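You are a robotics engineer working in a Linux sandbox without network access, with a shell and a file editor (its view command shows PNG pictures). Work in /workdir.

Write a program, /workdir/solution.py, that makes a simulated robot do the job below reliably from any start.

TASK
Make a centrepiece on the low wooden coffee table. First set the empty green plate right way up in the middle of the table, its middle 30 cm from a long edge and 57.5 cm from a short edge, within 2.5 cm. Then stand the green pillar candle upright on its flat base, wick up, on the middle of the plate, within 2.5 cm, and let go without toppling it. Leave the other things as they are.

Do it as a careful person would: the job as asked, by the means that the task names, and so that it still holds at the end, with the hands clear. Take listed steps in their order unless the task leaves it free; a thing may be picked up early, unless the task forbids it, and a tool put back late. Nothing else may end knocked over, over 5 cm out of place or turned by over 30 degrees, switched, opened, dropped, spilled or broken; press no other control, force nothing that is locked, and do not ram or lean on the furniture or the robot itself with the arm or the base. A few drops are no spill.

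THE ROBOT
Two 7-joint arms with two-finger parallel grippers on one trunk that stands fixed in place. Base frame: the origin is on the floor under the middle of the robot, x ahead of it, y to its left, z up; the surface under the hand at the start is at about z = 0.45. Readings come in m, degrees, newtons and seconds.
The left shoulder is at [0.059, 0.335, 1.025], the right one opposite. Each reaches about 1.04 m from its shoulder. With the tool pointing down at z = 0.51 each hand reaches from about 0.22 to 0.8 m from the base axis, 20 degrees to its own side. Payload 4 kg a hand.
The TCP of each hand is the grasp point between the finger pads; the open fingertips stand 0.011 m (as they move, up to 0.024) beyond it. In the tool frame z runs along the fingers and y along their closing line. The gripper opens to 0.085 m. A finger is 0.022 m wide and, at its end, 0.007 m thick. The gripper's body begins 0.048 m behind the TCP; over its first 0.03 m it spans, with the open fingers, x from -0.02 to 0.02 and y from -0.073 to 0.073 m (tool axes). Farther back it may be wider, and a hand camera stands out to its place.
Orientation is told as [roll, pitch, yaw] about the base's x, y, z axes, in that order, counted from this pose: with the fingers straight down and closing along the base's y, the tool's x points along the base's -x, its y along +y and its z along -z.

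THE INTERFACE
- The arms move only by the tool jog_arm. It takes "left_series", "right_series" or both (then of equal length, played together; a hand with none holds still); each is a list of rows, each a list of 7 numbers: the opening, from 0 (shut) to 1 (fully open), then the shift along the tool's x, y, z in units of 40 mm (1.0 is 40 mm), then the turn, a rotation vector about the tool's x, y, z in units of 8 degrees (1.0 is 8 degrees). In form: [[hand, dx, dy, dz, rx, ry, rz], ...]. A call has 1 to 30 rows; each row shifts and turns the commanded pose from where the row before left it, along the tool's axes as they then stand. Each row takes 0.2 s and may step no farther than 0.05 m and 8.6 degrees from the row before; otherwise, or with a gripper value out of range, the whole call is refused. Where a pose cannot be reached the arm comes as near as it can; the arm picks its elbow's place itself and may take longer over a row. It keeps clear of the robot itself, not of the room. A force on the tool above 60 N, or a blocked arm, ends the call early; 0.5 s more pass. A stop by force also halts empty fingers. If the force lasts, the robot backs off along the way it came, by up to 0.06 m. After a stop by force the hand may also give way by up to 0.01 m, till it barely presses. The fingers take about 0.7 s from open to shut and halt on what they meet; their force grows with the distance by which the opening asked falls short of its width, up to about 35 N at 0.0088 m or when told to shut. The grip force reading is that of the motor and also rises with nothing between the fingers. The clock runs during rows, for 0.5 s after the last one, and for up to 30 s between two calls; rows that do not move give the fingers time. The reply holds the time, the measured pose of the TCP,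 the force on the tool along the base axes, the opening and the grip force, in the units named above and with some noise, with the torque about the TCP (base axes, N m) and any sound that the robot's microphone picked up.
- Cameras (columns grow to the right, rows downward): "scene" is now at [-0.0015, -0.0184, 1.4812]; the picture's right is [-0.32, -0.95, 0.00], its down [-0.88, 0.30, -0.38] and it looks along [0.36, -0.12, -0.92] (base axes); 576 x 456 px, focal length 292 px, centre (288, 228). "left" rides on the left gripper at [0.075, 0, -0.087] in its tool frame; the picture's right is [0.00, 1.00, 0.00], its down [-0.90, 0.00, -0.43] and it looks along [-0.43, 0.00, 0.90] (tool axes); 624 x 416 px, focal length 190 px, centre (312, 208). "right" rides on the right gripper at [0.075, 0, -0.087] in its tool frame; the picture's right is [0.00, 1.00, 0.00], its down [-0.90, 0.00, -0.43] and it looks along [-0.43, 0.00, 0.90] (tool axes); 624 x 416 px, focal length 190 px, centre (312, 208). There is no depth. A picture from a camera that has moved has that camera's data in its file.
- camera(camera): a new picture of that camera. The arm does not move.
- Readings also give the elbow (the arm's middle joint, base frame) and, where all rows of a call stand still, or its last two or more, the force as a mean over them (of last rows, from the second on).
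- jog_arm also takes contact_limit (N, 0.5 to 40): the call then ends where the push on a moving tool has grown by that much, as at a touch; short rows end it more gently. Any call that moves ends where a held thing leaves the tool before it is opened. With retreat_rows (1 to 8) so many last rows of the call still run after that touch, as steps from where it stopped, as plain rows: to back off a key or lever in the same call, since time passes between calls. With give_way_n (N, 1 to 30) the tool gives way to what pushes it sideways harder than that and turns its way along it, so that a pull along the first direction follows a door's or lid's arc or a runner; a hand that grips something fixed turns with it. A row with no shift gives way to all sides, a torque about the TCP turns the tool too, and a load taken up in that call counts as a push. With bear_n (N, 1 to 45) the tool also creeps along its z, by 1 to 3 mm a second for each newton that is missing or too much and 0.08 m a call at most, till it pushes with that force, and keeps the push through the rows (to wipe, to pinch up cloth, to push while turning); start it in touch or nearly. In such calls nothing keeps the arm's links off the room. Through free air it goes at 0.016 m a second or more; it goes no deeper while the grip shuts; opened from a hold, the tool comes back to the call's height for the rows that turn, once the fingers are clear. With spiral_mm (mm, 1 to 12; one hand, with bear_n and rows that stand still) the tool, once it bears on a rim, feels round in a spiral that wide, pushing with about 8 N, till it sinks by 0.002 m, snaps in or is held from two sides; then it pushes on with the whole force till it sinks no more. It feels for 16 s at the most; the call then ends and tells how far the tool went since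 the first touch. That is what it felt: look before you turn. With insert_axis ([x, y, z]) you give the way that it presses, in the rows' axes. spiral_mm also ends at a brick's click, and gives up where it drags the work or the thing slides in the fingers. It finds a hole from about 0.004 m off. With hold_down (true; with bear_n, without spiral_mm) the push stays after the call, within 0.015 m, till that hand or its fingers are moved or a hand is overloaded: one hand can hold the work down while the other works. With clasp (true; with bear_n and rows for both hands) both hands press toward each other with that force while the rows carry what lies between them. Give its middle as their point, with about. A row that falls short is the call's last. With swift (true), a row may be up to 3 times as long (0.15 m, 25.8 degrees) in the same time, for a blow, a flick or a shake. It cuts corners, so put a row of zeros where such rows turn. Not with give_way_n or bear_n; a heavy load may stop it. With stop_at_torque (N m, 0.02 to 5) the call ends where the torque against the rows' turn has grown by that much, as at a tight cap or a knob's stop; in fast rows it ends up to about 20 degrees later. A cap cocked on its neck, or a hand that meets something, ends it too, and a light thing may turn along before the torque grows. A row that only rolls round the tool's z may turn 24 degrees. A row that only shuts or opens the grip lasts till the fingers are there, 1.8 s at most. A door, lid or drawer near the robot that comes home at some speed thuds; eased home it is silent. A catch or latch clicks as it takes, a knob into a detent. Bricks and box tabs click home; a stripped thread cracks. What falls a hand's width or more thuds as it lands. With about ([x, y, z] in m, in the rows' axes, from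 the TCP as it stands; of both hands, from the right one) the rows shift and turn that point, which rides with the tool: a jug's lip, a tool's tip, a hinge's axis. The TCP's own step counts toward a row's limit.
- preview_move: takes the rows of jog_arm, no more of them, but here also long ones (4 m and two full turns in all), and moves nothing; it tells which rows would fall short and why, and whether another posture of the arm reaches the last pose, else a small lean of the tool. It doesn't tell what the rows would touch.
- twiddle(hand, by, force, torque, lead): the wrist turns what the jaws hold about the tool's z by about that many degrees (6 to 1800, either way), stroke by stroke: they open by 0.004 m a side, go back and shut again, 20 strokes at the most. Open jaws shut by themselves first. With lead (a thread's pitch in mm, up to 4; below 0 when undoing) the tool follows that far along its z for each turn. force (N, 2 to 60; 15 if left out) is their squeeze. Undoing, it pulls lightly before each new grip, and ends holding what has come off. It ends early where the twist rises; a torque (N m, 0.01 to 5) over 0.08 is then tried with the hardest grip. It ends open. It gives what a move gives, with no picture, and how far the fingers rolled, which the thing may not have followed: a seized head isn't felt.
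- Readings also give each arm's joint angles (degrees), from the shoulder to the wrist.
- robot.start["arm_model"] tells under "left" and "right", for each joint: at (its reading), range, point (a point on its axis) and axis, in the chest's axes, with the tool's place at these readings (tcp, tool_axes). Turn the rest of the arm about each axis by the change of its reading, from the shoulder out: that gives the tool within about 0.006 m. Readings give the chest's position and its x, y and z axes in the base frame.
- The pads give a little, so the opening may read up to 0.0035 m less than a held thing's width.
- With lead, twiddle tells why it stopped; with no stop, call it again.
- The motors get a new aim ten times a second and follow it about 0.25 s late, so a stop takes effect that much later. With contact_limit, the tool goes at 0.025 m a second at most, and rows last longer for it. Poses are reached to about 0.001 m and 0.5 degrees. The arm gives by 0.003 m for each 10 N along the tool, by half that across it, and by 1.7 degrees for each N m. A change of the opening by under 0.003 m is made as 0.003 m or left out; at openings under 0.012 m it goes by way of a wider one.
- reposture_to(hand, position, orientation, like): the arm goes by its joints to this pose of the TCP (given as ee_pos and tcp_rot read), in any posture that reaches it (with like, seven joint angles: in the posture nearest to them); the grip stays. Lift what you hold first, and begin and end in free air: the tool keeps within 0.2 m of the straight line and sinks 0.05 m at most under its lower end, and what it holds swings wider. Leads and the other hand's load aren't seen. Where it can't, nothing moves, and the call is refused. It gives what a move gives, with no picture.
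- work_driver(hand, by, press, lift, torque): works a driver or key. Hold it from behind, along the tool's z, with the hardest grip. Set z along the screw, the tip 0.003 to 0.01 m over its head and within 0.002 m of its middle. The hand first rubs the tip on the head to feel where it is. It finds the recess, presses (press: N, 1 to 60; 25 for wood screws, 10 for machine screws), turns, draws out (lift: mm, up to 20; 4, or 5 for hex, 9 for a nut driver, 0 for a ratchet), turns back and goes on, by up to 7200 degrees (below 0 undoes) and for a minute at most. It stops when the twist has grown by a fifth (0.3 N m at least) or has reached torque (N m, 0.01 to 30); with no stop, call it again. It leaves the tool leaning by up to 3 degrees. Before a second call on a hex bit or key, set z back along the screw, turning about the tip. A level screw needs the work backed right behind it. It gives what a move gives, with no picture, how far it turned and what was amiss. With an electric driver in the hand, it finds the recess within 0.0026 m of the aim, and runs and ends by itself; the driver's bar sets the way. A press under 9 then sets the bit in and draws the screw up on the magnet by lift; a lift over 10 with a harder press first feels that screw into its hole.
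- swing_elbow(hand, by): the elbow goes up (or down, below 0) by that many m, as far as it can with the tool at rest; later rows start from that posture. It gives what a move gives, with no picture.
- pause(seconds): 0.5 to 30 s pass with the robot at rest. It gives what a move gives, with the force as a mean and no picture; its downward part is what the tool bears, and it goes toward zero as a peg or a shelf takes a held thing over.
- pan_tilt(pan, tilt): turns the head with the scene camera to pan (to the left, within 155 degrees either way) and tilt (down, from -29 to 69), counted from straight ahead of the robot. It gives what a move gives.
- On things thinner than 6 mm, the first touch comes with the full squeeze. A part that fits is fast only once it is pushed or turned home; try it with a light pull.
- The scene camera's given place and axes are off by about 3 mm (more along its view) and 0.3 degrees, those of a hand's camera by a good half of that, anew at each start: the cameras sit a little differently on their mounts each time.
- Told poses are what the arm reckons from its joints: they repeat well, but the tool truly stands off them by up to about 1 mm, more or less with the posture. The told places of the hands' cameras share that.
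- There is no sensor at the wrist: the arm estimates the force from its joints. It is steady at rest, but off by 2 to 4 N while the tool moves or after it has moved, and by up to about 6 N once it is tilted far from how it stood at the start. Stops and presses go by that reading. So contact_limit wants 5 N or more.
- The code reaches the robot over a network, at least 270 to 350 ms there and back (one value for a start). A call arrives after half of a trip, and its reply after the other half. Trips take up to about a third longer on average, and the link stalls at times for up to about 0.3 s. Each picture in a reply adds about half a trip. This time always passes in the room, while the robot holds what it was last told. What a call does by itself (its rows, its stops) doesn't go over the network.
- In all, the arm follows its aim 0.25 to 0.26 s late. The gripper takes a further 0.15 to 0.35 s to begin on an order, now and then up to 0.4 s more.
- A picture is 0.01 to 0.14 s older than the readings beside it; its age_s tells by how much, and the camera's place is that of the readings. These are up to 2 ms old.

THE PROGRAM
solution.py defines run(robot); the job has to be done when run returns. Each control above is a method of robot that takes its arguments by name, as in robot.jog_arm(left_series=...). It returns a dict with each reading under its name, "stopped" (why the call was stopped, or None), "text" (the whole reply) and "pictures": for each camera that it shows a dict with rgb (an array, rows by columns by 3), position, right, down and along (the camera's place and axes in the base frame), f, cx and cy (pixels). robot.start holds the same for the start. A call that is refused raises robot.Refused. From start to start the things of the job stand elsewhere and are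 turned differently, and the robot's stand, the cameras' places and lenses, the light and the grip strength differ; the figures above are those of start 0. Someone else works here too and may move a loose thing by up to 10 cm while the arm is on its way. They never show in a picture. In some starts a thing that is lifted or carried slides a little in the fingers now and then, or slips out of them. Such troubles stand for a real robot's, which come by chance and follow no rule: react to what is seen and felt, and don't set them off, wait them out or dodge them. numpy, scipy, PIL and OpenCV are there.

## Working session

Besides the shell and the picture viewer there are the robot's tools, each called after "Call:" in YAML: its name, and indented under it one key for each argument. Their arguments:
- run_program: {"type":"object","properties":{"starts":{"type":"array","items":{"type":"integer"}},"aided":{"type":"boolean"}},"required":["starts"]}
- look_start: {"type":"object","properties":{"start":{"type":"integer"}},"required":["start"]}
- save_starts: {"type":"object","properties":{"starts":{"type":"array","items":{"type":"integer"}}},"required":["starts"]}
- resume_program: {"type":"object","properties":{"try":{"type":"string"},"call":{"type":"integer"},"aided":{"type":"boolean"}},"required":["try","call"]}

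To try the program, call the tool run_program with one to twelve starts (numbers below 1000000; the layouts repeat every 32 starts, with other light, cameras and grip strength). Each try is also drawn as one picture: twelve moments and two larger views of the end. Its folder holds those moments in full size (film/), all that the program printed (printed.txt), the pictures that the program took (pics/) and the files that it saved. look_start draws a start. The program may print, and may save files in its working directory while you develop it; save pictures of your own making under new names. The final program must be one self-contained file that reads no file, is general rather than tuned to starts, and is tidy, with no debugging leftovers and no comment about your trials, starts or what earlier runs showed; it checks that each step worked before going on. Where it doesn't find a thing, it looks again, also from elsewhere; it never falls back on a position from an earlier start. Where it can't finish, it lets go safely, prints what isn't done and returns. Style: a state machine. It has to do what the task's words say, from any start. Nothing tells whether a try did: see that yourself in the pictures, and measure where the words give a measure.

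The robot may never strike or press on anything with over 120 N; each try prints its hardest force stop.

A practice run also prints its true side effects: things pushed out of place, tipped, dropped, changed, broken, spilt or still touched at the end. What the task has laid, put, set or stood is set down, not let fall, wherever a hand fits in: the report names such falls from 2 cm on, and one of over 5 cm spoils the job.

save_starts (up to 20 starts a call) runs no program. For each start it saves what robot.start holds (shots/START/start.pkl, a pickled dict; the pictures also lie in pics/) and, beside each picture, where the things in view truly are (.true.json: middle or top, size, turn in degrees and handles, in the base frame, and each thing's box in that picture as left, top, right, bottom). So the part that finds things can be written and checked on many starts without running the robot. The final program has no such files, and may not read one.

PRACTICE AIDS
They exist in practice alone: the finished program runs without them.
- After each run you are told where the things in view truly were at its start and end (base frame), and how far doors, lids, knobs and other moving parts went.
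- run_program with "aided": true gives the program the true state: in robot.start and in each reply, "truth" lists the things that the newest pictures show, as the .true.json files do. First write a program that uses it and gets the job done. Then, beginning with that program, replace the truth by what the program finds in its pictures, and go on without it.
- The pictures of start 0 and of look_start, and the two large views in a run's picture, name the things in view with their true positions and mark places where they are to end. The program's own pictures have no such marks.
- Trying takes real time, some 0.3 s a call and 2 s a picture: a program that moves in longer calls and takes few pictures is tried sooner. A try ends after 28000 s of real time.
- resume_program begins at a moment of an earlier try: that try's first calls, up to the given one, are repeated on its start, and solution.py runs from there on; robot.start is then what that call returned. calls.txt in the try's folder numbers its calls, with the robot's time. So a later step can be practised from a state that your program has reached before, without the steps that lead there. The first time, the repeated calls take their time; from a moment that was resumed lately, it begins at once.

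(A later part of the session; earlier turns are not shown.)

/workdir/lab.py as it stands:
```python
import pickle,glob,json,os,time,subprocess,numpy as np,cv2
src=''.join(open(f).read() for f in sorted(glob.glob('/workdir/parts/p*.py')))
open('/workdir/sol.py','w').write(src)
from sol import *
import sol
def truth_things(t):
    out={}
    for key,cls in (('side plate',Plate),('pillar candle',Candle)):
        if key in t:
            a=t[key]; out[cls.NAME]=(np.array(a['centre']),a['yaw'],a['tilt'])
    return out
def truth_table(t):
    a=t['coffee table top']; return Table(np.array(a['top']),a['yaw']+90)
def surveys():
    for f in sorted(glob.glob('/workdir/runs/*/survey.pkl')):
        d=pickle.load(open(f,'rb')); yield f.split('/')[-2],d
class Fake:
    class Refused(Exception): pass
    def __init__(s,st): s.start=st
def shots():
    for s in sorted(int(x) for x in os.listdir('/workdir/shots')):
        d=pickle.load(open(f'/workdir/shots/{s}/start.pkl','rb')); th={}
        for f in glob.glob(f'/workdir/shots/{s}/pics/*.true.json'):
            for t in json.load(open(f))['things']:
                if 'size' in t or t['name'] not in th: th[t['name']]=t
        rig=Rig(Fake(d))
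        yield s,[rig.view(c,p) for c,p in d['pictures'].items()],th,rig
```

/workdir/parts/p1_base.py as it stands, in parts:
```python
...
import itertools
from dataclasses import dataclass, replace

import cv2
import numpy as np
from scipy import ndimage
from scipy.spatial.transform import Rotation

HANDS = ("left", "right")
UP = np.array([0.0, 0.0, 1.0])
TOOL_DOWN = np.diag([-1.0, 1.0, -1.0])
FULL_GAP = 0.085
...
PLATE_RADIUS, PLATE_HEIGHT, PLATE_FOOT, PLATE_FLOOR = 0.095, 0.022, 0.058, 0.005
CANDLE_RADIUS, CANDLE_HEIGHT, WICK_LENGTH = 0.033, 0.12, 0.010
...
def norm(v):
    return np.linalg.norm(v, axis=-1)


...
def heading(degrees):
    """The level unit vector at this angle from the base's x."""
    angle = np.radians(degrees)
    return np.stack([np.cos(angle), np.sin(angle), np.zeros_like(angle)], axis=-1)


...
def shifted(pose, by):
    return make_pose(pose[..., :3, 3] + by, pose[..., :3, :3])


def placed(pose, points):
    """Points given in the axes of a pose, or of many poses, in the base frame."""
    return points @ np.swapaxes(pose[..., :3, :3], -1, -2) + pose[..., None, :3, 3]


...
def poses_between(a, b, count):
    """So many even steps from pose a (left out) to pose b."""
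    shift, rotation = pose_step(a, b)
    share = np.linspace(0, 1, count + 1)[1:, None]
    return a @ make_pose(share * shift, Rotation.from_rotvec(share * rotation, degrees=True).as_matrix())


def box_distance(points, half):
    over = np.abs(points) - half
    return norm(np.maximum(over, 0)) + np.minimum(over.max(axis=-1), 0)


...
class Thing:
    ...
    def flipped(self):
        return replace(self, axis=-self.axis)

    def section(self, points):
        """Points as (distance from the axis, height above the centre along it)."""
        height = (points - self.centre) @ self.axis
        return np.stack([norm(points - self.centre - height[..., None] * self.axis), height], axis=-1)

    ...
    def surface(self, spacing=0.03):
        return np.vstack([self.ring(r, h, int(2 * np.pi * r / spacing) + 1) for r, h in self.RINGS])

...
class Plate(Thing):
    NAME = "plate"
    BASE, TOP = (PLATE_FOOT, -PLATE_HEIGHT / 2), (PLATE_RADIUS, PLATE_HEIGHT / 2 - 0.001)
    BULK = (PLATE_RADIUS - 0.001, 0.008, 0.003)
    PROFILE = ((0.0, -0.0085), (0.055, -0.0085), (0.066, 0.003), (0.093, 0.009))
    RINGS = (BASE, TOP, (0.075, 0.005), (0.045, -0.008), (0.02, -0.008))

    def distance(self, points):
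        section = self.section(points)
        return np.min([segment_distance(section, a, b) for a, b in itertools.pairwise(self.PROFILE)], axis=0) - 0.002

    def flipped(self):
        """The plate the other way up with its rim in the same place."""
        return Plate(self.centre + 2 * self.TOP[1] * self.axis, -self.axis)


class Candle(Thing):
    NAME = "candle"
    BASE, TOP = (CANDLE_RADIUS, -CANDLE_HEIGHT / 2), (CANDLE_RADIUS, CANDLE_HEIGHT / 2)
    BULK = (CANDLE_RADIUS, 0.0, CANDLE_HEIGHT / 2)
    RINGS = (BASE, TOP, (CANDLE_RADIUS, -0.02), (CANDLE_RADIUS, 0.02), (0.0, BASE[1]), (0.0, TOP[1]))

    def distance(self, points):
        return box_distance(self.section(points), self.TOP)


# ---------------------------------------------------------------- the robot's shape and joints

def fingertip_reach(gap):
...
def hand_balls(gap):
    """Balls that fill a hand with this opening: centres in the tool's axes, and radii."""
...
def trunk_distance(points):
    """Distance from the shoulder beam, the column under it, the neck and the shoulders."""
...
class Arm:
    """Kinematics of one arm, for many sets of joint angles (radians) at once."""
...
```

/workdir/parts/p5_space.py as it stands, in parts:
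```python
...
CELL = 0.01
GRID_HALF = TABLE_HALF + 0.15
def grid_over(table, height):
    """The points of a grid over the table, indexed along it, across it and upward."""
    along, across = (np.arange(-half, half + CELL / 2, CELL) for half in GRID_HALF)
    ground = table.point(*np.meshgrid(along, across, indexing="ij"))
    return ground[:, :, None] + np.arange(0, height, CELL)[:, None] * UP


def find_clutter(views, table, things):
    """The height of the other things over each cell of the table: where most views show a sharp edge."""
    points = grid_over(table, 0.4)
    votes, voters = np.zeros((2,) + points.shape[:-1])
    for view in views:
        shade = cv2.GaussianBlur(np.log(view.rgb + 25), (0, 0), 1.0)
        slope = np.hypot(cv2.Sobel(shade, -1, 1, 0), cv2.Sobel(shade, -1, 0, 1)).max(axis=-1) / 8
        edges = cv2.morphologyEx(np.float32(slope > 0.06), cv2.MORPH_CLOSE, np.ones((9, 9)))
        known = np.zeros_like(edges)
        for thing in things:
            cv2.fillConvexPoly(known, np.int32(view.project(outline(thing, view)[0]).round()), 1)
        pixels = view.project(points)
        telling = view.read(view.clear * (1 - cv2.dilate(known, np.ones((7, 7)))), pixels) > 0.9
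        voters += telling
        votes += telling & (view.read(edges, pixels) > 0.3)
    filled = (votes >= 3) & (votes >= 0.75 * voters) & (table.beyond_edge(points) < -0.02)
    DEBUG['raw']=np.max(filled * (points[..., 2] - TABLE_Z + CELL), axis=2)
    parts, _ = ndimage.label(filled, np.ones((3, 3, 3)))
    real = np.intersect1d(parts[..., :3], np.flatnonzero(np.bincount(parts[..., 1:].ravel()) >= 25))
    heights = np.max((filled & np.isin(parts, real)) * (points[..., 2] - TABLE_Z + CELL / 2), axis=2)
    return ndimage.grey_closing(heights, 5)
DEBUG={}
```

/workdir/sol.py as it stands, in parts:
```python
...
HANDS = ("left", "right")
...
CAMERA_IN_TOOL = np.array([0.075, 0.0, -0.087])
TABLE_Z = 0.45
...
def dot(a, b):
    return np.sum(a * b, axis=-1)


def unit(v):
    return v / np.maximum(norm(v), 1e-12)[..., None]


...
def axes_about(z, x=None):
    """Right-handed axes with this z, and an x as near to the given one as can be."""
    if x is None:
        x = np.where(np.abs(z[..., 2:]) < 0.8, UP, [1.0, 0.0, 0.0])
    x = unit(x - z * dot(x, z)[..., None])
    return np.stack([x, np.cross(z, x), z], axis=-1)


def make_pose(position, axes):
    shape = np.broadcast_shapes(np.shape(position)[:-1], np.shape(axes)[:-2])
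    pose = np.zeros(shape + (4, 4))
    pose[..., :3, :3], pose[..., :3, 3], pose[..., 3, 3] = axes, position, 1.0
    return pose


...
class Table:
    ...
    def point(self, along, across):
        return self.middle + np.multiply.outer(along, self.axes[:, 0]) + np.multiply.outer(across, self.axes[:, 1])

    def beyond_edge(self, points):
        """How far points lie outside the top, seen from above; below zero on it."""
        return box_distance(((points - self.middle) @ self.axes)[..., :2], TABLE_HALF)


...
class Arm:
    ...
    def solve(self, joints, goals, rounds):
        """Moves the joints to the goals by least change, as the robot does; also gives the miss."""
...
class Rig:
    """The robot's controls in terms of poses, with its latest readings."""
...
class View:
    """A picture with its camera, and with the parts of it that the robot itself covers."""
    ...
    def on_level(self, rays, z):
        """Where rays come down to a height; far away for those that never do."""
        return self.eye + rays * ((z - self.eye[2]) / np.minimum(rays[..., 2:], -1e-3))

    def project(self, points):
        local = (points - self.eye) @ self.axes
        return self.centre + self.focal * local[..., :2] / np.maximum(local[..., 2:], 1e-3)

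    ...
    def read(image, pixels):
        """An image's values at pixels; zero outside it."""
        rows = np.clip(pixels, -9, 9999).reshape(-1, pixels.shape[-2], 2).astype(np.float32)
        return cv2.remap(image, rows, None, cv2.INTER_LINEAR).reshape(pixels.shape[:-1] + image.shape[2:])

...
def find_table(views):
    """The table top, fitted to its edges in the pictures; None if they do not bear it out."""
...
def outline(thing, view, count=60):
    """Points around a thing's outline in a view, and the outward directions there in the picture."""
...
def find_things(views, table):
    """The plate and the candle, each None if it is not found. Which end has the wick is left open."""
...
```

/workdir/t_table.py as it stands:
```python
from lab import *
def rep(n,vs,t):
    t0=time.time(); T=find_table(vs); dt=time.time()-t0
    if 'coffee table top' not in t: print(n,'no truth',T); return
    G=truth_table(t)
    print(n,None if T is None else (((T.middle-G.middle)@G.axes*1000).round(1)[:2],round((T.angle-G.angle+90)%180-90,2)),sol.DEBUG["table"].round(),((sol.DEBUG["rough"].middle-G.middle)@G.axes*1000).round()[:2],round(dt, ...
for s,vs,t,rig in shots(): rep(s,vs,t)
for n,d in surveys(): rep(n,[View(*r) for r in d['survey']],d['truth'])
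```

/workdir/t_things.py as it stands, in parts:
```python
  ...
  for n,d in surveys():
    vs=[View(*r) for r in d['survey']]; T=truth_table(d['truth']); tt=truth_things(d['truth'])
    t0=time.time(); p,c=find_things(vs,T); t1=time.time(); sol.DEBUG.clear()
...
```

View /workdir/v/t.png

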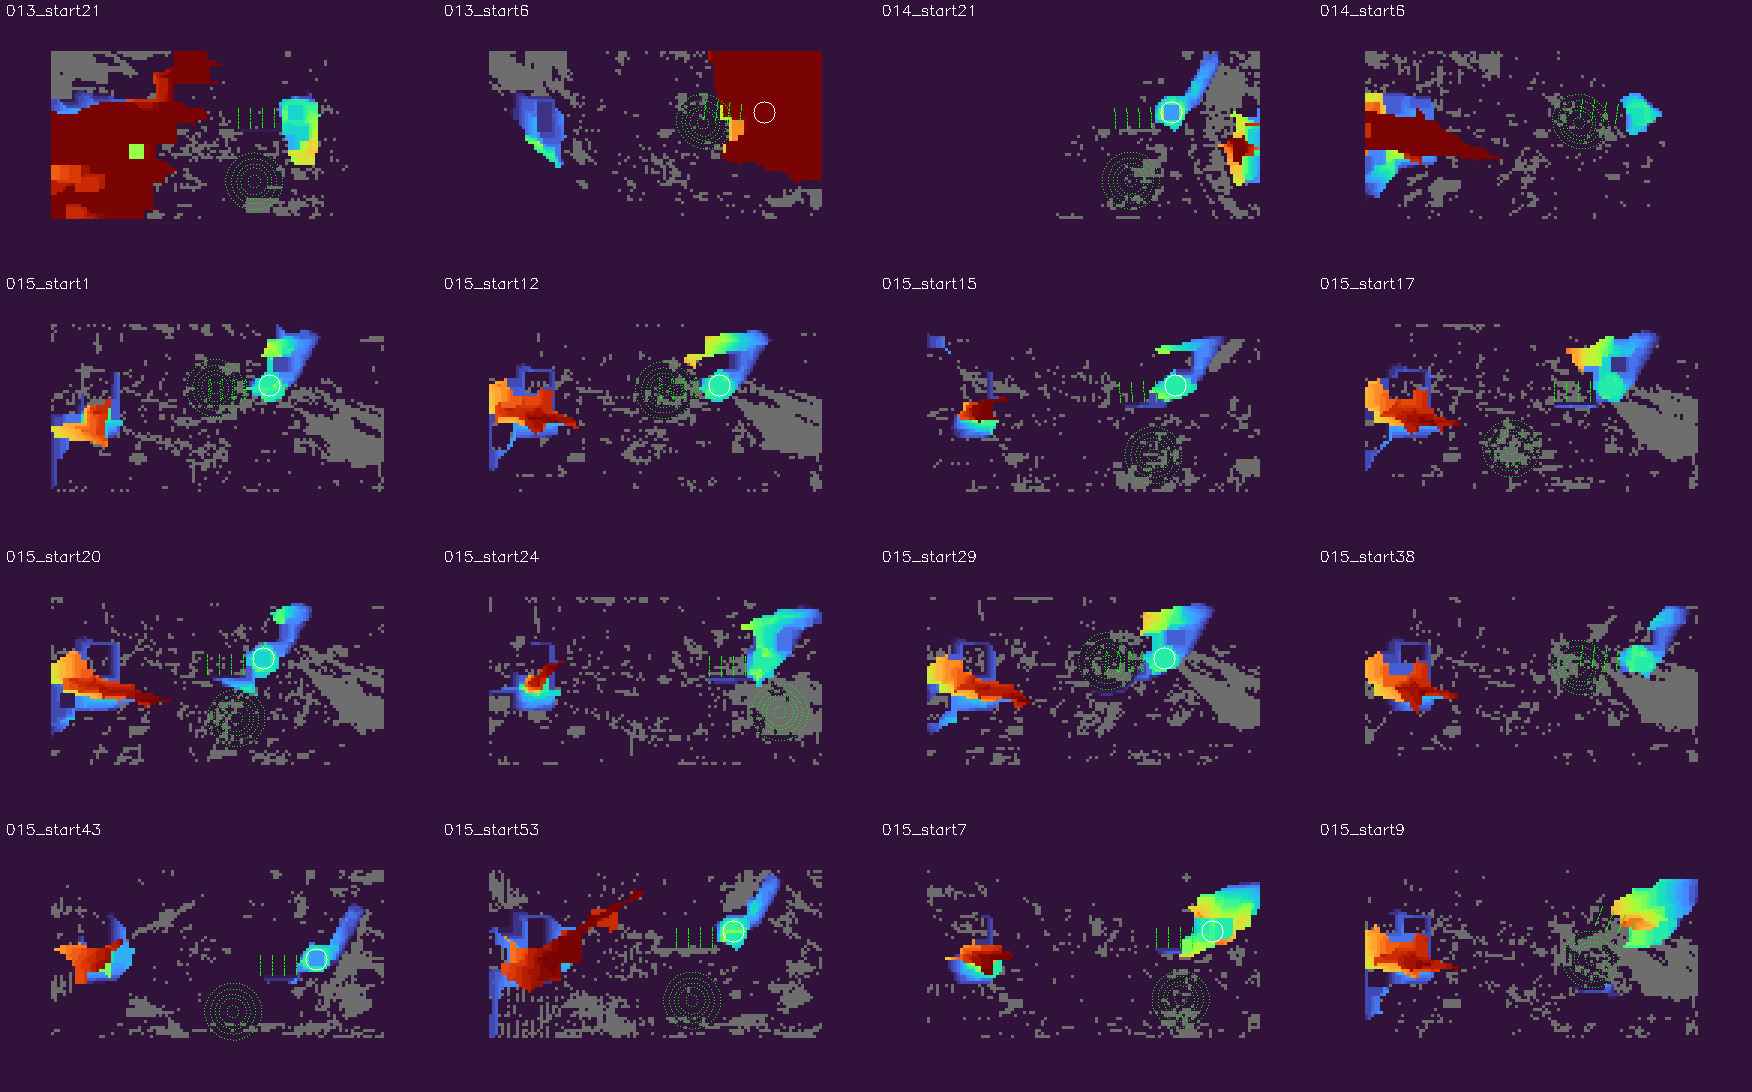

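```bash
cd /workdir; python - <<'E'
s=open('parts/p5_space.py').read()
a=s.index("def find_clutter")
s=s[:a]+'''def find_clutter(views, table, things):
    """The height of the other things over each cell of the table: where most views show a sharp edge."""
    points = grid_over(table, 0.4)
    evidence = np.zeros(points.shape[:-1], np.float32)
    for view in views:
        shade = cv2.GaussianBlur(np.log(view.rgb + 25), (0, 0), 1.0)
        slope = np.hypot(cv2.Sobel(shade, -1, 1, 0), cv2.Sobel(shade, -1, 0, 1)).max(axis=-1) / 8
        edges = cv2.morphologyEx(np.float32(slope > 0.06), cv2.MORPH_CLOSE, np.ones((7, 7)))
        top, known = np.zeros((2,) + edges.shape, np.float32)
        for thing in things:
            cv2.fillConvexPoly(known, np.int32(view.project(outline(thing, view)[0]).round()), 1)
        rays = view.rays(np.dstack(np.meshgrid(*map(np.arange, edges.shape[::-1]))))
        on_top = table.beyond_edge(view.on_level(rays, TABLE_Z)) < -0.015
        worth = np.where(on_top, 1, np.clip(1 - 1.5 * cv2.blur(edges, (41, 41)), 0, 1))
        votes = np.where(edges > 0, worth, -1.5) * view.clear * (1 - cv2.dilate(known, np.ones((7, 7))))
        evidence += view.read(np.float32(votes), view.project(points))
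    filled = (evidence > 2.5) & (table.beyond_edge(points) < -0.02)
    DEBUG['raw']=np.max(filled * (points[..., 2] - TABLE_Z + CELL), axis=2)
    parts, _ = ndimage.label(filled, np.ones((3, 3, 3)))
    real = np.intersect1d(parts[..., :3], np.flatnonzero(np.bincount(parts[..., 1:].ravel()) >= 25))
    heights = np.max((filled & np.isin(parts, real)) * (points[..., 2] - TABLE_Z + CELL / 2), axis=2)
    return ndimage.grey_closing(heights, 5)
DEBUG={}
'''
open('parts/p5_space.py','w').write(s)
s=open('t_things.py').read()
s=s.replace("for r in d['survey']]","for r in d['survey']+d['start']]")
open('t_things.py','w').write(s)
E
python t_things.py </dev/null | cut -c1-150
```

```text
013_start21 1.0 0.9 P [ 0.1  1.8 -0. ] tilt 0.0/0 C [ 3.   0.7 -0. ] tilt 90.0/90 yaw 0.1
013_start6 0.6 0.9 P [-2.4  0.7  1.9] tilt 158.2/158 C [-3.5  1.5  1. ] tilt 90.0/90 yaw -1.1
014_start21 0.8 0.9 P [-1.2  4.  -0. ] tilt 0.0/0 C [0.5 1.  0. ] tilt 90.0/90 yaw 0.1
014_start6 0.5 0.9 P [-2.   0.9  2.8] tilt 158.6/158 C [-2.1  1.   1. ] tilt 90.0/90 yaw 0.4
015_start1 0.5 0.9 P [-0.2  4.9 -0. ] tilt 0.0/0 C [-0.4  4.   0.8] tilt 81.9/99 yaw 1.9
015_start12 0.5 0.9 P [ 1.7  1.3 -0. ] tilt 0.0/0 C [1.2 1.8 0.1] tilt 81.9/100 yaw 2.4
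015_start15 0.8 0.9 P [ 0.1  2.1 -0. ] tilt 0.0/0 C [-0.9  3.   0. ] tilt 90.0/90 yaw -0.6
015_start17 0.8 0.9 P [-1.1 -0.1 -0. ] tilt 0.0/0 C [-1.3 -0.5 -0. ] tilt 90.0/90 yaw 0.5
015_start20 0.6 0.9 P [ 0.7  0.1 -0. ] tilt 0.0/0 C [0.9 0.8 0. ] tilt 90.0/90 yaw 0.7
015_start24 0.6 0.8 P [-1.9 -0.8 -0. ] tilt 0.0/0 C [-0.9  1.7 -0. ] tilt 90.0/90 yaw 0.3
015_start29 0.5 0.9 P [-0.8  0.5 -0. ] tilt 0.0/0 C [-0.6  1.7 -1.6] tilt 79.6/101 yaw 2.7
015_start38 0.5 0.9 P [-0.7  0.9  0.7] tilt 158.5/158 C [-1.9  2.4  1. ] tilt 90.0/90 yaw -0.4
015_start43 0.8 0.9 P [-0.4  3.2 -0. ] tilt 0.0/0 C [ 0.8  2.2 -0. ] tilt 90.0/90 yaw 0.4
015_start53 0.8 0.9 P [ 0.3  0.9 -0. ] tilt 0.0/0 C [ 2.1 -0.8 -0. ] tilt 90.0/90 yaw 0.1
015_start7 0.8 0.9 P [-0.3  0.7 -0. ] tilt 0.0/0 C [-0.6  1.7  0. ] tilt 90.0/90 yaw -0.1
015_start9 0.6 0.9 P [ 1.3 -1.8 -0. ] tilt 0.0/0 C [ 0.8 -1.6 -0. ] tilt 90.0/90 yaw -0.3
```

View /workdir/v/t.png

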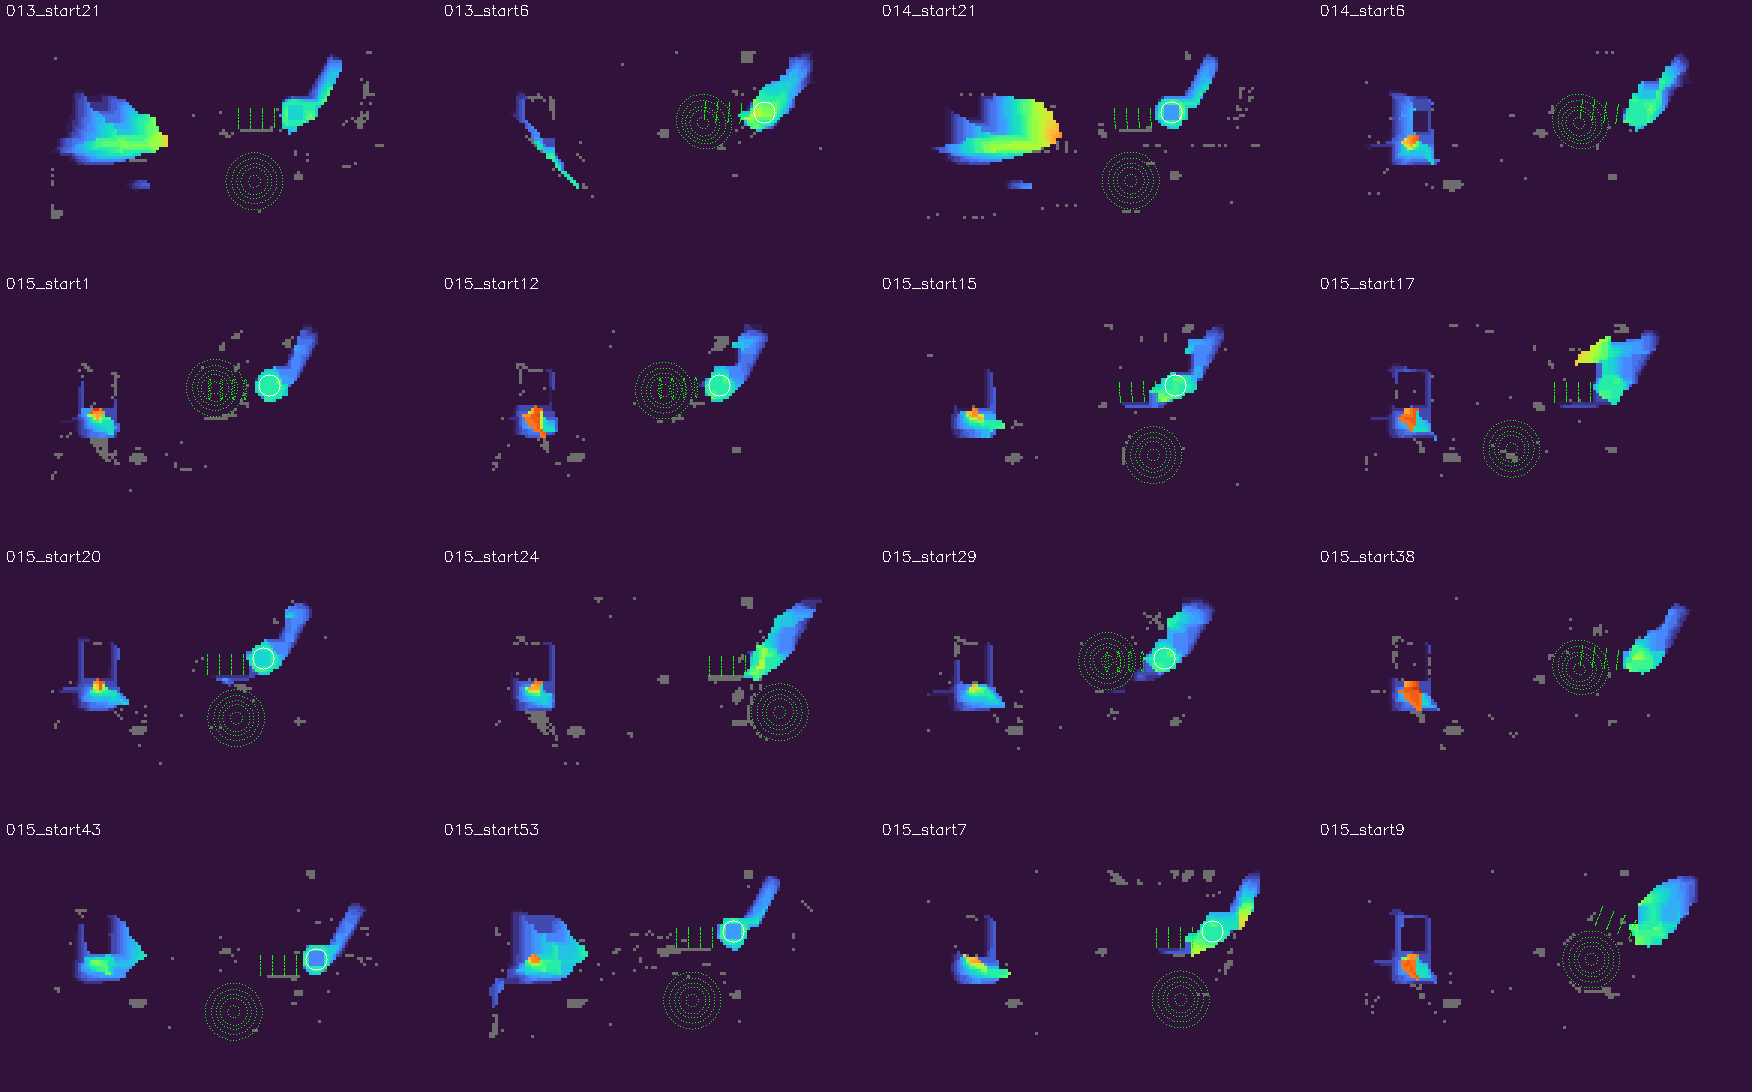

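```bash
cd /workdir
cat > t6.py <<'E'
from lab import *
def outlook(hand, spot, table):
    side = 1 if hand == "left" else -1
    eye = np.array([spot[0], side * spot[1], 1.0])
    across = table.axes[:, 1] * np.sign(dot(table.axes[:, 1], [1, -0.2 * side, 0]))
    abreast = table.point(0.6 * dot(eye - table.middle, table.axes[:, 0]), 0)
    aim = unit(abreast + 0.33 * across - eye) + unit(abreast - 0.22 * across - eye)
    axes = axes_about(unit(aim), across)
    return make_pose(eye - axes @ CAMERA_IN_TOOL, axes)
for s,vs,t,rig in shots():
    if s not in (0,4,7,15,11,21): continue
    T=truth_table(t)
    if s==0: print(np.degrees(rig.arms['left'].limits).round().tolist())
    print(s)
    for h in HANDS:
        a=rig.arms[h]; q=np.radians([[0,30,0,90,0,55,0]]); out=[]
        for spot in ((.52,.46),(.56,.10),(.70,.02),(.68,.33),(.40,.52)):
            P=outlook(h,spot,T); q,e=a.solve(q,P,30); out.append(f"{np.degrees(q[0]).round().astype(int).tolist()} {e[0]:.2f}")
        print('  ',h,*out)
E
python t6.py
```

```text
[[-175.0, 175.0], [-126.0, 126.0], [-175.0, 175.0], [2.0, 145.0], [-175.0, 175.0], [-117.0, 117.0], [-175.0, 175.0]]
0
   left [-58, 41, -29, 100, -23, 56, 88] 0.00 [4, 30, -16, 100, -11, 43, 34] 0.00 [16, 55, -9, 45, -4, 83, 23] 0.00 [-24, 47, -19, 72, -15, 67, 59] 0.00 [-78, 39, -29, 110, -26, 59, 109] 0.00
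   right [-14, 26, 7, 96, -17, 70, -16] 0.00 [37, 38, 6, 78, 0, 67, -77] 0.00 [33, 67, 9, 18, -6, 104, -75] 0.02 [1, 48, 2, 55, -13, 90, -43] 0.00 [-32, 15, 5, 115, -17, 61, 3] 0.00
4
   left [-62, 42, -34, 103, -25, 50, 92] 0.00 [7, 29, -12, 104, -15, 34, 38] 0.00 [19, 51, -3, 54, -7, 73, 26] 0.00 [-23, 45, -15, 77, -21, 60, 65] 0.00 [-78, 39, -26, 112, -32, 57, 118] 0.00
   right [-16, 24, 5, 101, -19, 62, -13] 0.00 [39, 36, 7, 83, 4, 60, -80] 0.00 [33, 75, 7, 0, -2, 110, -76] 0.00 [-1, 45, -4, 63, -9, 80, -44] 0.00 [-42, 14, -5, 119, -20, 55, 6] 0.00
7
   left [-47, 26, -19, 114, -34, 42, 52] 0.00 [33, 26, 7, 107, -12, 28, -18] 0.00 [31, 48, 8, 59, -13, 66, -21] 0.00 [-9, 37, -1, 83, -24, 59, 19] 0.00 [-64, 22, -9, 127, -47, 48, 87] 0.00
   right [-40, 22, -15, 117, -25, 31, 45] 0.00 [44, 28, 15, 103, 6, 38, -35] 0.00 [35, 53, 11, 50, -1, 77, -28] 0.00 [-1, 36, 3, 83, -11, 55, 9] 0.00 [-70, 19, -20, 132, -49, 32, 90] 0.00
11
   left [-58, 50, -42, 84, -3, 62, 121] 0.00 [5, 33, -18, 90, 11, 48, 65] 0.00 [18, 59, -13, 35, 14, 85, 65] 0.00 [-26, 55, -28, 57, -1, 71, 100] 0.00 [-76, 47, -42, 95, -8, 63, 140] 0.00
   right [-61, 58, -47, 80, -6, 67, 124] 0.00 [-8, 37, -28, 94, -3, 39, 81] 0.00 [10, 57, -18, 46, 3, 71, 71] 0.00 [-30, 61, -33, 56, -9, 73, 106] 0.00 [-76, 53, -42, 91, -11, 70, 143] 0.00
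15
   left [-43, 25, -15, 112, -29, 46, 48] 0.00 [27, 27, 0, 103, -4, 35, -25] 0.00 [27, 51, 0, 52, -5, 74, -25] 0.00 [-12, 39, -8, 79, -15, 63, 12] 0.00 [-70, 22, -18, 125, -39, 46, 78] 0.00
   right [-38, 22, -12, 114, -23, 39, 42] 0.00 [35, 28, 5, 100, 7, 42, -36] 0.00 [31, 54, 3, 45, 2, 83, -30] 0.00 [-6, 38, -4, 79, -7, 62, 6] 0.00 [-70, 19, -20, 129, -39, 36, 80] 0.00
21
   left [-60, 52, -44, 84, -4, 61, 123] 0.00 [3, 33, -18, 93, 7, 43, 69] 0.00 [16, 57, -13, 41, 11, 77, 66] 0.00 [-28, 56, -29, 59, -4, 69, 103] 0.00 [-77, 48, -42, 94, -10, 63, 143] 0.00
   right [-62, 56, -47, 82, -5, 64, 124] 0.00 [-4, 35, -24, 95, 0, 38, 77] 0.00 [12, 56, -16, 47, 5, 70, 69] 0.00 [-30, 59, -32, 58, -8, 70, 107] 0.00 [-77, 52, -42, 92, -11, 67, 144] 0.00
```

```bash
cd /workdir; python - <<'E'
s=open('parts/p5_space.py').read()
s=s.replace("    DEBUG['raw']=np.max(filled * (points[..., 2] - TABLE_Z + CELL), axis=2)\n","").replace("DEBUG={}\n","")
s=s.replace("top, known = np.zeros((2,) + edges.shape, np.float32)","known = np.zeros_like(edges)")
s=s.replace('''    return ndimage.grey_closing(heights, 5)
''','''    shadow = (heights < 0.04) & (np.min([thing.distance(points[:, :, 2]) for thing in things], axis=0) < 0.035)
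    return ndimage.grey_closing(np.where(shadow, 0, heights), 5)


class Space:
    """Distances from the clutter, given by its heights, and from some things."""

    def __init__(self, table, heights, *things):
        self.table = table
        points = grid_over(table, 0.55)
        solid = points[..., 2] - TABLE_Z < heights[..., None] - 1e-6
        self.field = (ndimage.distance_transform_edt(~solid) - 0.5) * CELL if solid.any() else np.ones(solid.shape)
        for thing in things:
            near = norm(points - thing.centre) < 0.32
            self.field[near] = np.minimum(self.field[near], thing.distance(points[near]))

    def distance(self, points):
        cells = ((points - self.table.middle) @ self.table.axes + [*GRID_HALF, 0]) / CELL
        return ndimage.map_coordinates(self.field, np.moveaxis(cells, -1, 0), order=1, mode="nearest")

    def room(self, centres, radii):
        """The least gap between a group of balls and what is on the table."""
        return (self.distance(centres) - radii).min(axis=-1)

    def arm_room(self, centres, radii):
        """The least gap to that, to the trunk, and to the height of furniture away from the table."""
        furniture = np.maximum(0.3 - self.table.beyond_edge(centres), centres[..., 2] - 0.66)
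        return (np.min([self.distance(centres), trunk_distance(centres), furniture], axis=0) - radii).min(axis=-1)

    def lift(self, centres, radii, margin):
        """How far each group of balls has to be raised to keep a margin from the table and what is on it."""
        lift = np.maximum(0, 0.012 - over_table(centres, radii))
        tight = np.ones(lift.shape, bool)
        for _ in range(25):
            tight[tight] = self.room(centres[tight] + lift[tight][:, None, None] * UP, radii) < margin[tight]
            lift += CELL * tight
        return lift


def over_table(centres, radii):
    return (centres[..., 2] - radii).min(axis=-1) - TABLE_Z
''')
open('parts/p5_space.py','w').write(s)
E
cat > parts/p6_plan.py <<'E'


# ---------------------------------------------------------------- ways to take a thing and to set it down

@dataclass(frozen=True)
class Grip:
    """A way to take a thing from where it rests; played backward, it sets the thing down there."""
    style: tuple       # grips of one style hold the thing alike
    gap: float         # the opening with which the hand comes
    hover: np.ndarray  # from here the hand looks at the thing
    near: np.ndarray
    grasp: np.ndarray  # here the fingers shut
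    lifted: np.ndarray
    held: Thing        # the lifted thing, in the tool's axes
    strain: float = 0.0

    @property
    def high(self):
        return shifted(self.hover, max(0.06, TABLE_Z + 0.27 - self.hover[2, 3]) * UP)

    @cached_property
    def way(self):
        """Poses from high above to the lifted thing."""
        stops = (self.high, self.hover, self.near, self.grasp, self.lifted)
        return np.concatenate([stops[:1]] + [poses_between(a, b, count)
                                             for (a, b), count in zip(itertools.pairwise(stops), (3, 3, 2, 2))])

    def moved(self, motion):
        return replace(self, **{stop: motion @ getattr(self, stop) for stop in ("hover", "near", "grasp", "lifted")})


def candle_grips(candle):
    """Across the upper part, the hand leaning toward the wick, with its camera on that side."""
    lying = abs(candle.axis[2]) < 0.7
    for lean, spin in itertools.product((20, 30, 40), (-20, 0, 20) if lying else range(0, 360, 15)):
        side = axes_about(candle.axis, UP if lying else heading(0)) @ heading(spin)
        back = np.cos(np.radians(lean)) * side + np.sin(np.radians(lean)) * candle.axis
        grasp = make_pose(candle.centre + 0.02 * candle.axis + 0.008 * back, axes_about(-back, candle.axis))
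        yield Grip((lean,), FULL_GAP, shifted(grasp, 0.08 * back + 0.04 * UP), shifted(grasp, 0.05 * back), grasp,
                   shifted(grasp, 0.02 * UP), candle.moved(np.linalg.inv(grasp)), lying * abs(spin) / 40 + (40 - lean) / 60)


def plate_grips(plate):
    """By the rim. Where that is close to the table the hand comes more steeply than it then holds the plate."""
    rim_slope, flat = 15.5, abs(plate.axis[2]) > 0.995
    approaches = [(14.5, 0.0117, 0.026)] if flat else [(0, 0, 0.034), (10, 0, 0.034), (20, 0, 0.034), (14.5, 0.01, 0.026)]
    for spin, camera_side, (steeper, above, gap) in itertools.product(range(0, 360, 15), (1, -1), approaches):
        out = axes_about(plate.axis, heading(0) if abs(plate.axis[0]) < 0.8 else UP) @ heading(spin)
        rim = plate.centre + 0.092 * out + 0.0088 * plate.axis
        holding, grasp = (
            make_pose(rim + rise * UP, axes_about(-np.cos(angle) * out - np.sin(angle) * plate.axis,
                                                  camera_side * np.cross(plate.axis, out)))
            for angle, rise in ((np.radians(rim_slope), 0), (np.radians(rim_slope + steeper * np.sign(plate.axis[2])), above)))
        yield Grip((camera_side,), gap, shifted(grasp, 0.08 * out + 0.06 * UP), shifted(grasp, 0.035 * out), grasp,
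                   shifted(holding, (0.038 if flat else 0.015) * UP), plate.moved(np.linalg.inv(holding)), steeper / 20)


def shortfall(value, wanted, least):
    """The cost of having less than is wanted; without end below the least."""
    return np.where(value < least, np.inf, 3 * np.clip(1 - value / wanted, 0, None) ** 2)


@dataclass(frozen=True)
class Hold:
    """A hand with the thing lifted, and what getting there costs."""
    hand: str
    grip: Grip
    first_joints: np.ndarray
    joints: np.ndarray
    cost: float


@dataclass(frozen=True)
class Plan:
    hold: Hold
    carry: np.ndarray
    put: Grip
    target: Thing
    cost: float


class Planner:
    """Chooses hand, posture, grip and path for moving one thing, with room to spare and low over the table."""
    CARRY_STEPS = 16
    POSTURES = np.radians([[pan, 45, swivel, 90, roll, bend, spin] for pan, swivel in ((-25, -30), (0, 0), (25, 30))
                           for roll, bend in ((-90, 60), (0, 60), (90, 60), (-60, -60), (60, -60))
                           for spin in (-120, 0, 120)])

    def __init__(self, rig, homes, space, thing):
        self.rig, self.homes, self.space, self.thing = rig, homes, space, thing
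        self.random = np.random.default_rng()

    def free_grips(self, thing):
        """The grips that leave the hand room, each with its cost."""
        found = []
        for grip in thing.grips():
            centres, radii = hand_balls(grip.gap)
            centres = placed(grip.way[:-2], centres)
            cost = grip.strain + shortfall(self.space.room(centres, radii).min(), 0.04, 0.004)
            if cost < np.inf and over_table(centres, radii).min() > -0.001 \\
                    and shortfall(trunk_distance(placed(grip.way, np.array([[0, 0, -Arm.TOOL_TO_WRIST]]))).min(), 1, 0.07) < np.inf:
                found.append((grip, cost))
        return found

    def posture_cost(self, hand, joints, swinging=False):
        """The cost of passing through postures (paths, steps, joints): joints near their ends, links near anything."""
        arm, idle = self.rig.arms[hand], self.rig.balls(OTHER[hand])
        freedom = np.minimum(arm.freedom(joints), 90 if swinging else np.degrees(np.abs(joints[..., 5])))
        cost = shortfall(freedom.min(axis=-1), 30, 7)
        open_paths = cost < np.inf
        centres, radii = arm.balls(joints[open_paths], FULL_GAP)
        big, idle_big = radii > (0.015 if swinging else 0.04), idle[1] > 0.015
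        centres, radii = centres[..., big, :], radii[big]
        links = slice(None) if swinging else slice(len(Arm.LINK_RADII))
        room = np.minimum(self.space.arm_room(centres[..., links, :], radii[links]),
                          over_table(centres[..., links, :], radii[links]) - 0.08 * swinging)
        apart = cdist(centres.reshape(-1, 3), idle[0][idle_big]) - idle[1][idle_big]
        apart = (np.minimum(apart.min(axis=1).reshape(centres.shape[:-1]), trunk_distance(centres)) - radii).min(axis=-1)
        cost[open_paths] += shortfall(np.minimum(room, apart).min(axis=-1), 0.08, 0.02)
        return cost

    def follow(self, hand, joints, paths):
        """The postures along tool paths (paths, steps, 4, 4), and their cost."""
        trail, worst = [], 0
        for goals in np.swapaxes(paths, 0, 1):
            joints, miss = self.rig.arms[hand].solve(joints, goals, 3)
            trail.append(joints)
            worst = np.maximum(worst, miss)
        trail = np.stack(trail, axis=1)
        travel = np.abs(np.diff(trail, axis=1)).max(axis=-1).sum(axis=-1)
        return trail, np.where(worst < 0.003, self.posture_cost(hand, trail) + 0.1 * travel, np.inf)

    def swing_cost(self, hand, start, end):
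        line = np.linspace(start, end, 10, axis=1)
        return self.posture_cost(hand, line, swinging=True) / 2 + 0.15 * np.abs(end - start).max(axis=-1)

    def holds(self):
        """The ways in which a hand can lift the thing."""
        grips, found = self.free_grips(self.thing), []
        for hand in HANDS if grips else ():
            arm = self.rig.arms[hand]
            which = np.repeat(np.arange(len(grips)), len(self.POSTURES))
            ways = np.array([grip.way for grip, _ in grips])[which]
            joints, miss = arm.solve(np.tile(self.POSTURES, (len(grips), 1)), ways[:, 0], 14)
            joints = (joints + np.pi) % (2 * np.pi) - np.pi
            _, distinct = np.unique(np.column_stack([which, (joints / 0.7).round()]), axis=0, return_index=True)
            keep = distinct[(miss[distinct] < 0.002) & (arm.freedom(joints[distinct]) > 7)]
            trail, cost = self.follow(hand, joints[keep], ways[keep])
            cost += self.swing_cost(hand, self.rig.joints(hand), joints[keep])
            found += [Hold(hand, grips[each][0], path[0], path[-1], grips[each][1] + extra)
                      for each, path, extra in zip(which[keep], trail, cost) if extra < np.inf]
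        return found

    def carry(self, hold, put):
        """One of the many paths from a lifted pose to another, before it is raised over what is in the way."""
        start, end, centre = hold.grip.lifted, put.lifted, hold.grip.held.centre
        rotation = Rotation.from_matrix(end[:3, :3] @ start[:3, :3].T).as_rotvec()
        if norm(rotation) > 2.2 and self.random.random() < 0.4:
            rotation -= 2 * np.pi * unit(rotation)
        share = np.linspace(0, 1, self.CARRY_STEPS + 1)[:, None]
        lead = self.random.choice([-1, 0, 0, 1]) * share * (1 - share)
        axes = Rotation.from_rotvec((share - lead) * rotation).as_matrix() @ start[:3, :3]
        first, last = placed(start, centre)[0], placed(end, centre)[0]
        detour = self.random.choice([0, 0, 0.06, 0.12]) * heading(self.random.uniform(0, 360))
        middle = first + (share + lead) * (last - first) + np.sin(np.pi * share) * detour
        return make_pose(middle - axes @ centre, axes)

    def raised(self, paths, held):
        """The paths lifted just over what is in the way, and the cost of the heights and of nearing the table's edge."""
        centres, radii = hand_balls(self.thing.HELD_GAP)
        load = np.array([each.surface() for each in held])
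        radii = np.concatenate([radii, np.zeros(load.shape[1])])
        balls = np.concatenate([placed(paths, centres), placed(paths, load[:, None])], axis=2)
        margin = np.clip(self.space.room(balls[:, [0, -1]], radii).min(axis=1, keepdims=True) - 0.004, 0.004, 0.025)
        lift = self.space.lift(balls, radii, np.broadcast_to(margin, paths.shape[:2]))
        lift = ndimage.maximum_filter1d(lift, 3, axis=1)
        steps = np.arange(lift.shape[1])
        lift = (lift[:, None] - 0.02 * np.abs(steps - steps[:, None])).max(axis=-1)
        load = balls[:, :, len(centres):]
        fall = over_table(load, 0) + lift
        brink = -self.space.table.beyond_edge(load.mean(axis=2)).max(axis=1)
        length = norm(np.diff(load.mean(axis=2), axis=1)).sum(axis=1)
        return shifted(paths, lift[..., None] * UP), 12 * (fall.max(axis=1) + fall.mean(axis=1)) + shortfall(brink, 0.15, -1) + length

    def plans(self, holds, targets, draws=900):
        """Plans for setting the thing down at one of the targets, the best first."""
        puts = [(grip, target, cost) for target in targets for grip, cost in self.free_grips(target)]
        pairs = [(hold, put, target, hold.cost + cost) for hold in holds for put, target, cost in puts
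                 if put.style == hold.grip.style]
        if not pairs:
            return []
        costs = np.array([pair[3] for pair in pairs])
        odds = np.exp((costs.min() - costs) / 1.5)
        pairs = [pairs[each] for each in self.random.choice(len(pairs), draws, p=odds / odds.sum())]
        found = []
        for hand in HANDS:
            own = [pair for pair in pairs if pair[0].hand == hand]
            if not own:
                continue
            carries, cost = self.raised(np.array([self.carry(hold, put) for hold, put, *_ in own]),
                                        [hold.grip.held for hold, *_ in own])
            paths = np.concatenate([carries, [put.way[::-1] for _, put, *_ in own]], axis=1)
            trail, arm_cost = self.follow(hand, np.array([hold.joints for hold, *_ in own]), paths)
            cost += arm_cost + self.swing_cost(hand, trail[:, -1], self.homes[hand])
            found += [Plan(hold, carry, put, target, first + rest)
                      for (hold, put, target, first), carry, rest in zip(own, carries, cost) if rest < np.inf]
        return sorted(found, key=lambda plan: plan.cost)
E
python - <<'E'
s=open('/workdir/parts/p1_base.py').read()
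s=s.replace("from dataclasses import dataclass, replace\n","from dataclasses import dataclass, replace\nfrom functools import cached_property\n")
s=s.replace("from scipy.spatial.transform","from scipy.spatial.distance import cdist\nfrom scipy.spatial.transform")
s=s.replace('HANDS = ("left", "right")\n','HANDS = ("left", "right")\nOTHER = {"left": "right", "right": "left"}\n')
s=s.replace('''    NAME = "plate"
''','''    NAME, HELD_GAP = "plate", 0.004
''').replace('''    NAME = "candle"
''','''    NAME, HELD_GAP = "candle", 2 * CANDLE_RADIUS
''')
s=s.replace('''        return Plate(self.centre + 2 * self.TOP[1] * self.axis, -self.axis)
''','''        return Plate(self.centre + 2 * self.TOP[1] * self.axis, -self.axis)

    def grips(self):
        return plate_grips(self)
''').replace('''        return box_distance(self.section(points), self.TOP)
''','''        return box_distance(self.section(points), self.TOP)

    def grips(self):
        return candle_grips(self)
''')
open('/workdir/parts/p1_base.py','w').write(s)
s=open('/workdir/parts/p6_plan.py').read()
s=s.replace('''            if cost < np.inf and over_table(centres, radii).min() > -0.001 \\\\
                    and shortfall(trunk_distance(placed(grip.way, np.array([[0, 0, -Arm.TOOL_TO_WRIST]]))).min(), 1, 0.07) < np.inf:
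''','''            wrist = placed(grip.way, np.array([[0, 0, -Arm.TOOL_TO_WRIST]]))
            if cost < np.inf and over_table(centres, radii).min() > -0.001 and trunk_distance(wrist).min() > 0.07:
''')
open('/workdir/parts/p6_plan.py','w').write(s)
E
cat > t_plan.py <<'E'
from lab import *
import sys
def desc(p):
    def az(P): z=P[:3,2]; return f"az{np.degrees(np.arctan2(z[1],z[0])):.0f}/el{-np.degrees(np.arcsin(z[2])):.0f}"
    low=np.array([p.hold.grip.held.moved(P).surface()[:,2].min()-TABLE_Z for P in p.carry])
    return f"{p.hold.hand} {p.hold.grip.style} pick {az(p.hold.grip.grasp)} put {az(p.put.grasp)} cost {p.hold.cost:.1f}/{p.cost:.1f} fall {low.max():.3f} q0 {np.degrees(p.hold.first_joints).round().astype(int).tolist()}"
if __name__=='__main__':
  for n,d in surveys():
    if not n.startswith('015'): continue
    vs=[View(*r) for r in d['survey']+d['start']]; T=find_table(vs); p,c=find_things(vs,T); H=find_clutter(vs,T,[p,c])
    if dot(c.axis,heading(d['truth']['pillar candle']['yaw']-90))<0: c=c.flipped()
    rig=Rig(Fake(dict(d['readings'],arm_model=d['model']))); homes={h:rig.joints(h) for h in HANDS}
    goal=Plate(T.middle+PLATE_HEIGHT/2*UP,UP); top=Candle(T.middle+(PLATE_FLOOR+.06)*UP,UP)
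    print(n)
    for th,other,tg in ((p,c,goal),(c,goal,top)):
        t0=time.time(); clear=th is p and (c.distance(goal.surface()).min()<.01 or c.centre[2]>.49)
        P=Planner(rig,homes,Space(T,H,*([] if clear else [other])),th); t1=time.time(); hs=P.holds(); t2=time.time(); ps=P.plans(hs,[tg]); t3=time.time()
        print('   ',th.NAME,f"{t1-t0:.1f} {t2-t1:.1f} {t3-t2:.1f}s holds {len(hs)} plans {len(ps)}",desc(ps[0]) if ps else None)
E
python t_plan.py
```

```text
015_start1
    plate 0.1 0.3 1.5s holds 159 plans 186 left (1,) pick az-75/el30 put az-75/el30 cost 1.6/4.2 fall 0.038 q0 [24, 68, 11, 105, 61, -64, 76]
    candle 0.1 0.1 1.1s holds 140 plans 101 right (40,) pick az46/el42 put az75/el40 cost 1.0/2.5 fall 0.042 q0 [-40, 68, -35, 123, 35, -25, -140]
015_start12
    plate 0.1 0.2 1.5s holds 142 plans 216 left (-1,) pick az-75/el30 put az-75/el30 cost 1.4/4.0 fall 0.038 q0 [15, 67, 10, 110, -114, 67, 83]
    candle 0.1 0.2 1.1s holds 154 plans 66 right (20,) pick az43/el62 put az75/el20 cost 1.1/3.3 fall 0.047 q0 [33, 55, 35, 115, 72, -42, 128]
015_start15
    plate 0.1 0.3 1.3s holds 142 plans 59 right (-1,) pick az90/el30 put az60/el30 cost 1.5/4.4 fall 0.038 q0 [7, 69, 18, 104, 91, -77, 81]
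    candle 0.1 0.0 0.1s holds 0 plans 0 None
015_start17
    plate 0.1 0.2 1.4s holds 121 plans 256 left (-1,) pick az-105/el30 put az-90/el30 cost 1.4/3.9 fall 0.038 q0 [14, 69, 22, 107, -81, 81, 88]
    candle 0.1 0.2 1.1s holds 154 plans 109 right (30,) pick az75/el54 put az90/el30 cost 1.4/3.0 fall 0.035 q0 [7, 59, 8, 92, 108, -43, 96]
015_start20
    plate 0.1 0.2 1.4s holds 138 plans 246 right (-1,) pick az90/el30 put az75/el30 cost 1.4/4.4 fall 0.068 q0 [-14, 67, 9, 111, -73, 69, -89]
    candle 0.1 0.0 1.2s holds 9 plans 135 right (40,) pick az67/el46 put az-90/el40 cost 3.3/5.7 fall 0.056 q0 [-6, 58, 19, 120, -94, 60, -36]
015_start24
    plate 0.1 0.4 1.7s holds 167 plans 64 right (-1,) pick az45/el30 put az75/el30 cost 1.9/5.9 fall 0.038 q0 [17, 70, -18, 100, 14, -45, 106]
    candle 0.1 0.1 1.1s holds 168 plans 71 right (30,) pick az44/el60 put az90/el30 cost 0.6/3.7 fall 0.113 q0 [30, 62, 28, 83, 97, -35, 92]
015_start29
    plate 0.1 0.3 1.4s holds 175 plans 215 right (-1,) pick az75/el30 put az75/el30 cost 1.4/3.9 fall 0.038 q0 [-25, 70, 17, 97, -73, 79, -99]
    candle 0.1 0.1 1.0s holds 69 plans 72 right (30,) pick az70/el45 put az75/el30 cost 1.5/3.8 fall 0.069 q0 [-11, 58, 1, 108, 95, -45, 132]
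015_start38
    plate 0.1 0.2 0.0s holds 0 plans 0 None
    candle 0.1 0.2 1.1s holds 160 plans 68 right (40,) pick az52/el50 put az75/el40 cost 0.6/2.3 fall 0.044 q0 [19, 60, 15, 94, 76, -36, 132]
015_start43
    plate 0.1 0.3 1.2s holds 115 plans 46 right (1,) pick az45/el30 put az60/el30 cost 2.2/5.4 fall 0.038 q0 [9, 71, 26, 118, -129, 83, 78]
    candle 0.1 0.1 1.0s holds 10 plans 27 left (20,) pick az-137/el62 put az-60/el20 cost 1.5/4.2 fall 0.045 q0 [16, 75, 17, 41, -38, 85, 5]
015_start53
    plate 0.1 0.4 1.2s holds 147 plans 75 right (1,) pick az45/el30 put az45/el30 cost 1.6/4.6 fall 0.038 q0 [-6, 68, 9, 121, -125, 72, 92]
    candle 0.1 0.0 0.1s holds 0 plans 0 None
015_start7
    plate 0.1 0.3 1.3s holds 138 plans 100 right (-1,) pick az75/el30 put az45/el30 cost 1.5/4.3 fall 0.038 q0 [11, 67, 11, 115, 70, -70, 88]
    candle 0.1 0.1 1.1s holds 54 plans 31 right (30,) pick az58/el54 put az60/el30 cost 1.2/4.6 fall 0.143 q0 [38, 73, 42, 68, 86, -51, 130]
015_start9
    plate 0.1 0.3 1.0s holds 148 plans 160 left (-1,) pick az-60/el30 put az-75/el30 cost 1.4/4.1 fall 0.038 q0 [-3, 68, 12, 117, -112, 71, 89]
    candle 0.1 0.1 1.1s holds 64 plans 31 right (40,) pick az67/el50 put az-75/el40 cost 0.5/3.8 fall 0.143 q0 [-5, 73, -27, 64, -22, 30, -95]
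```

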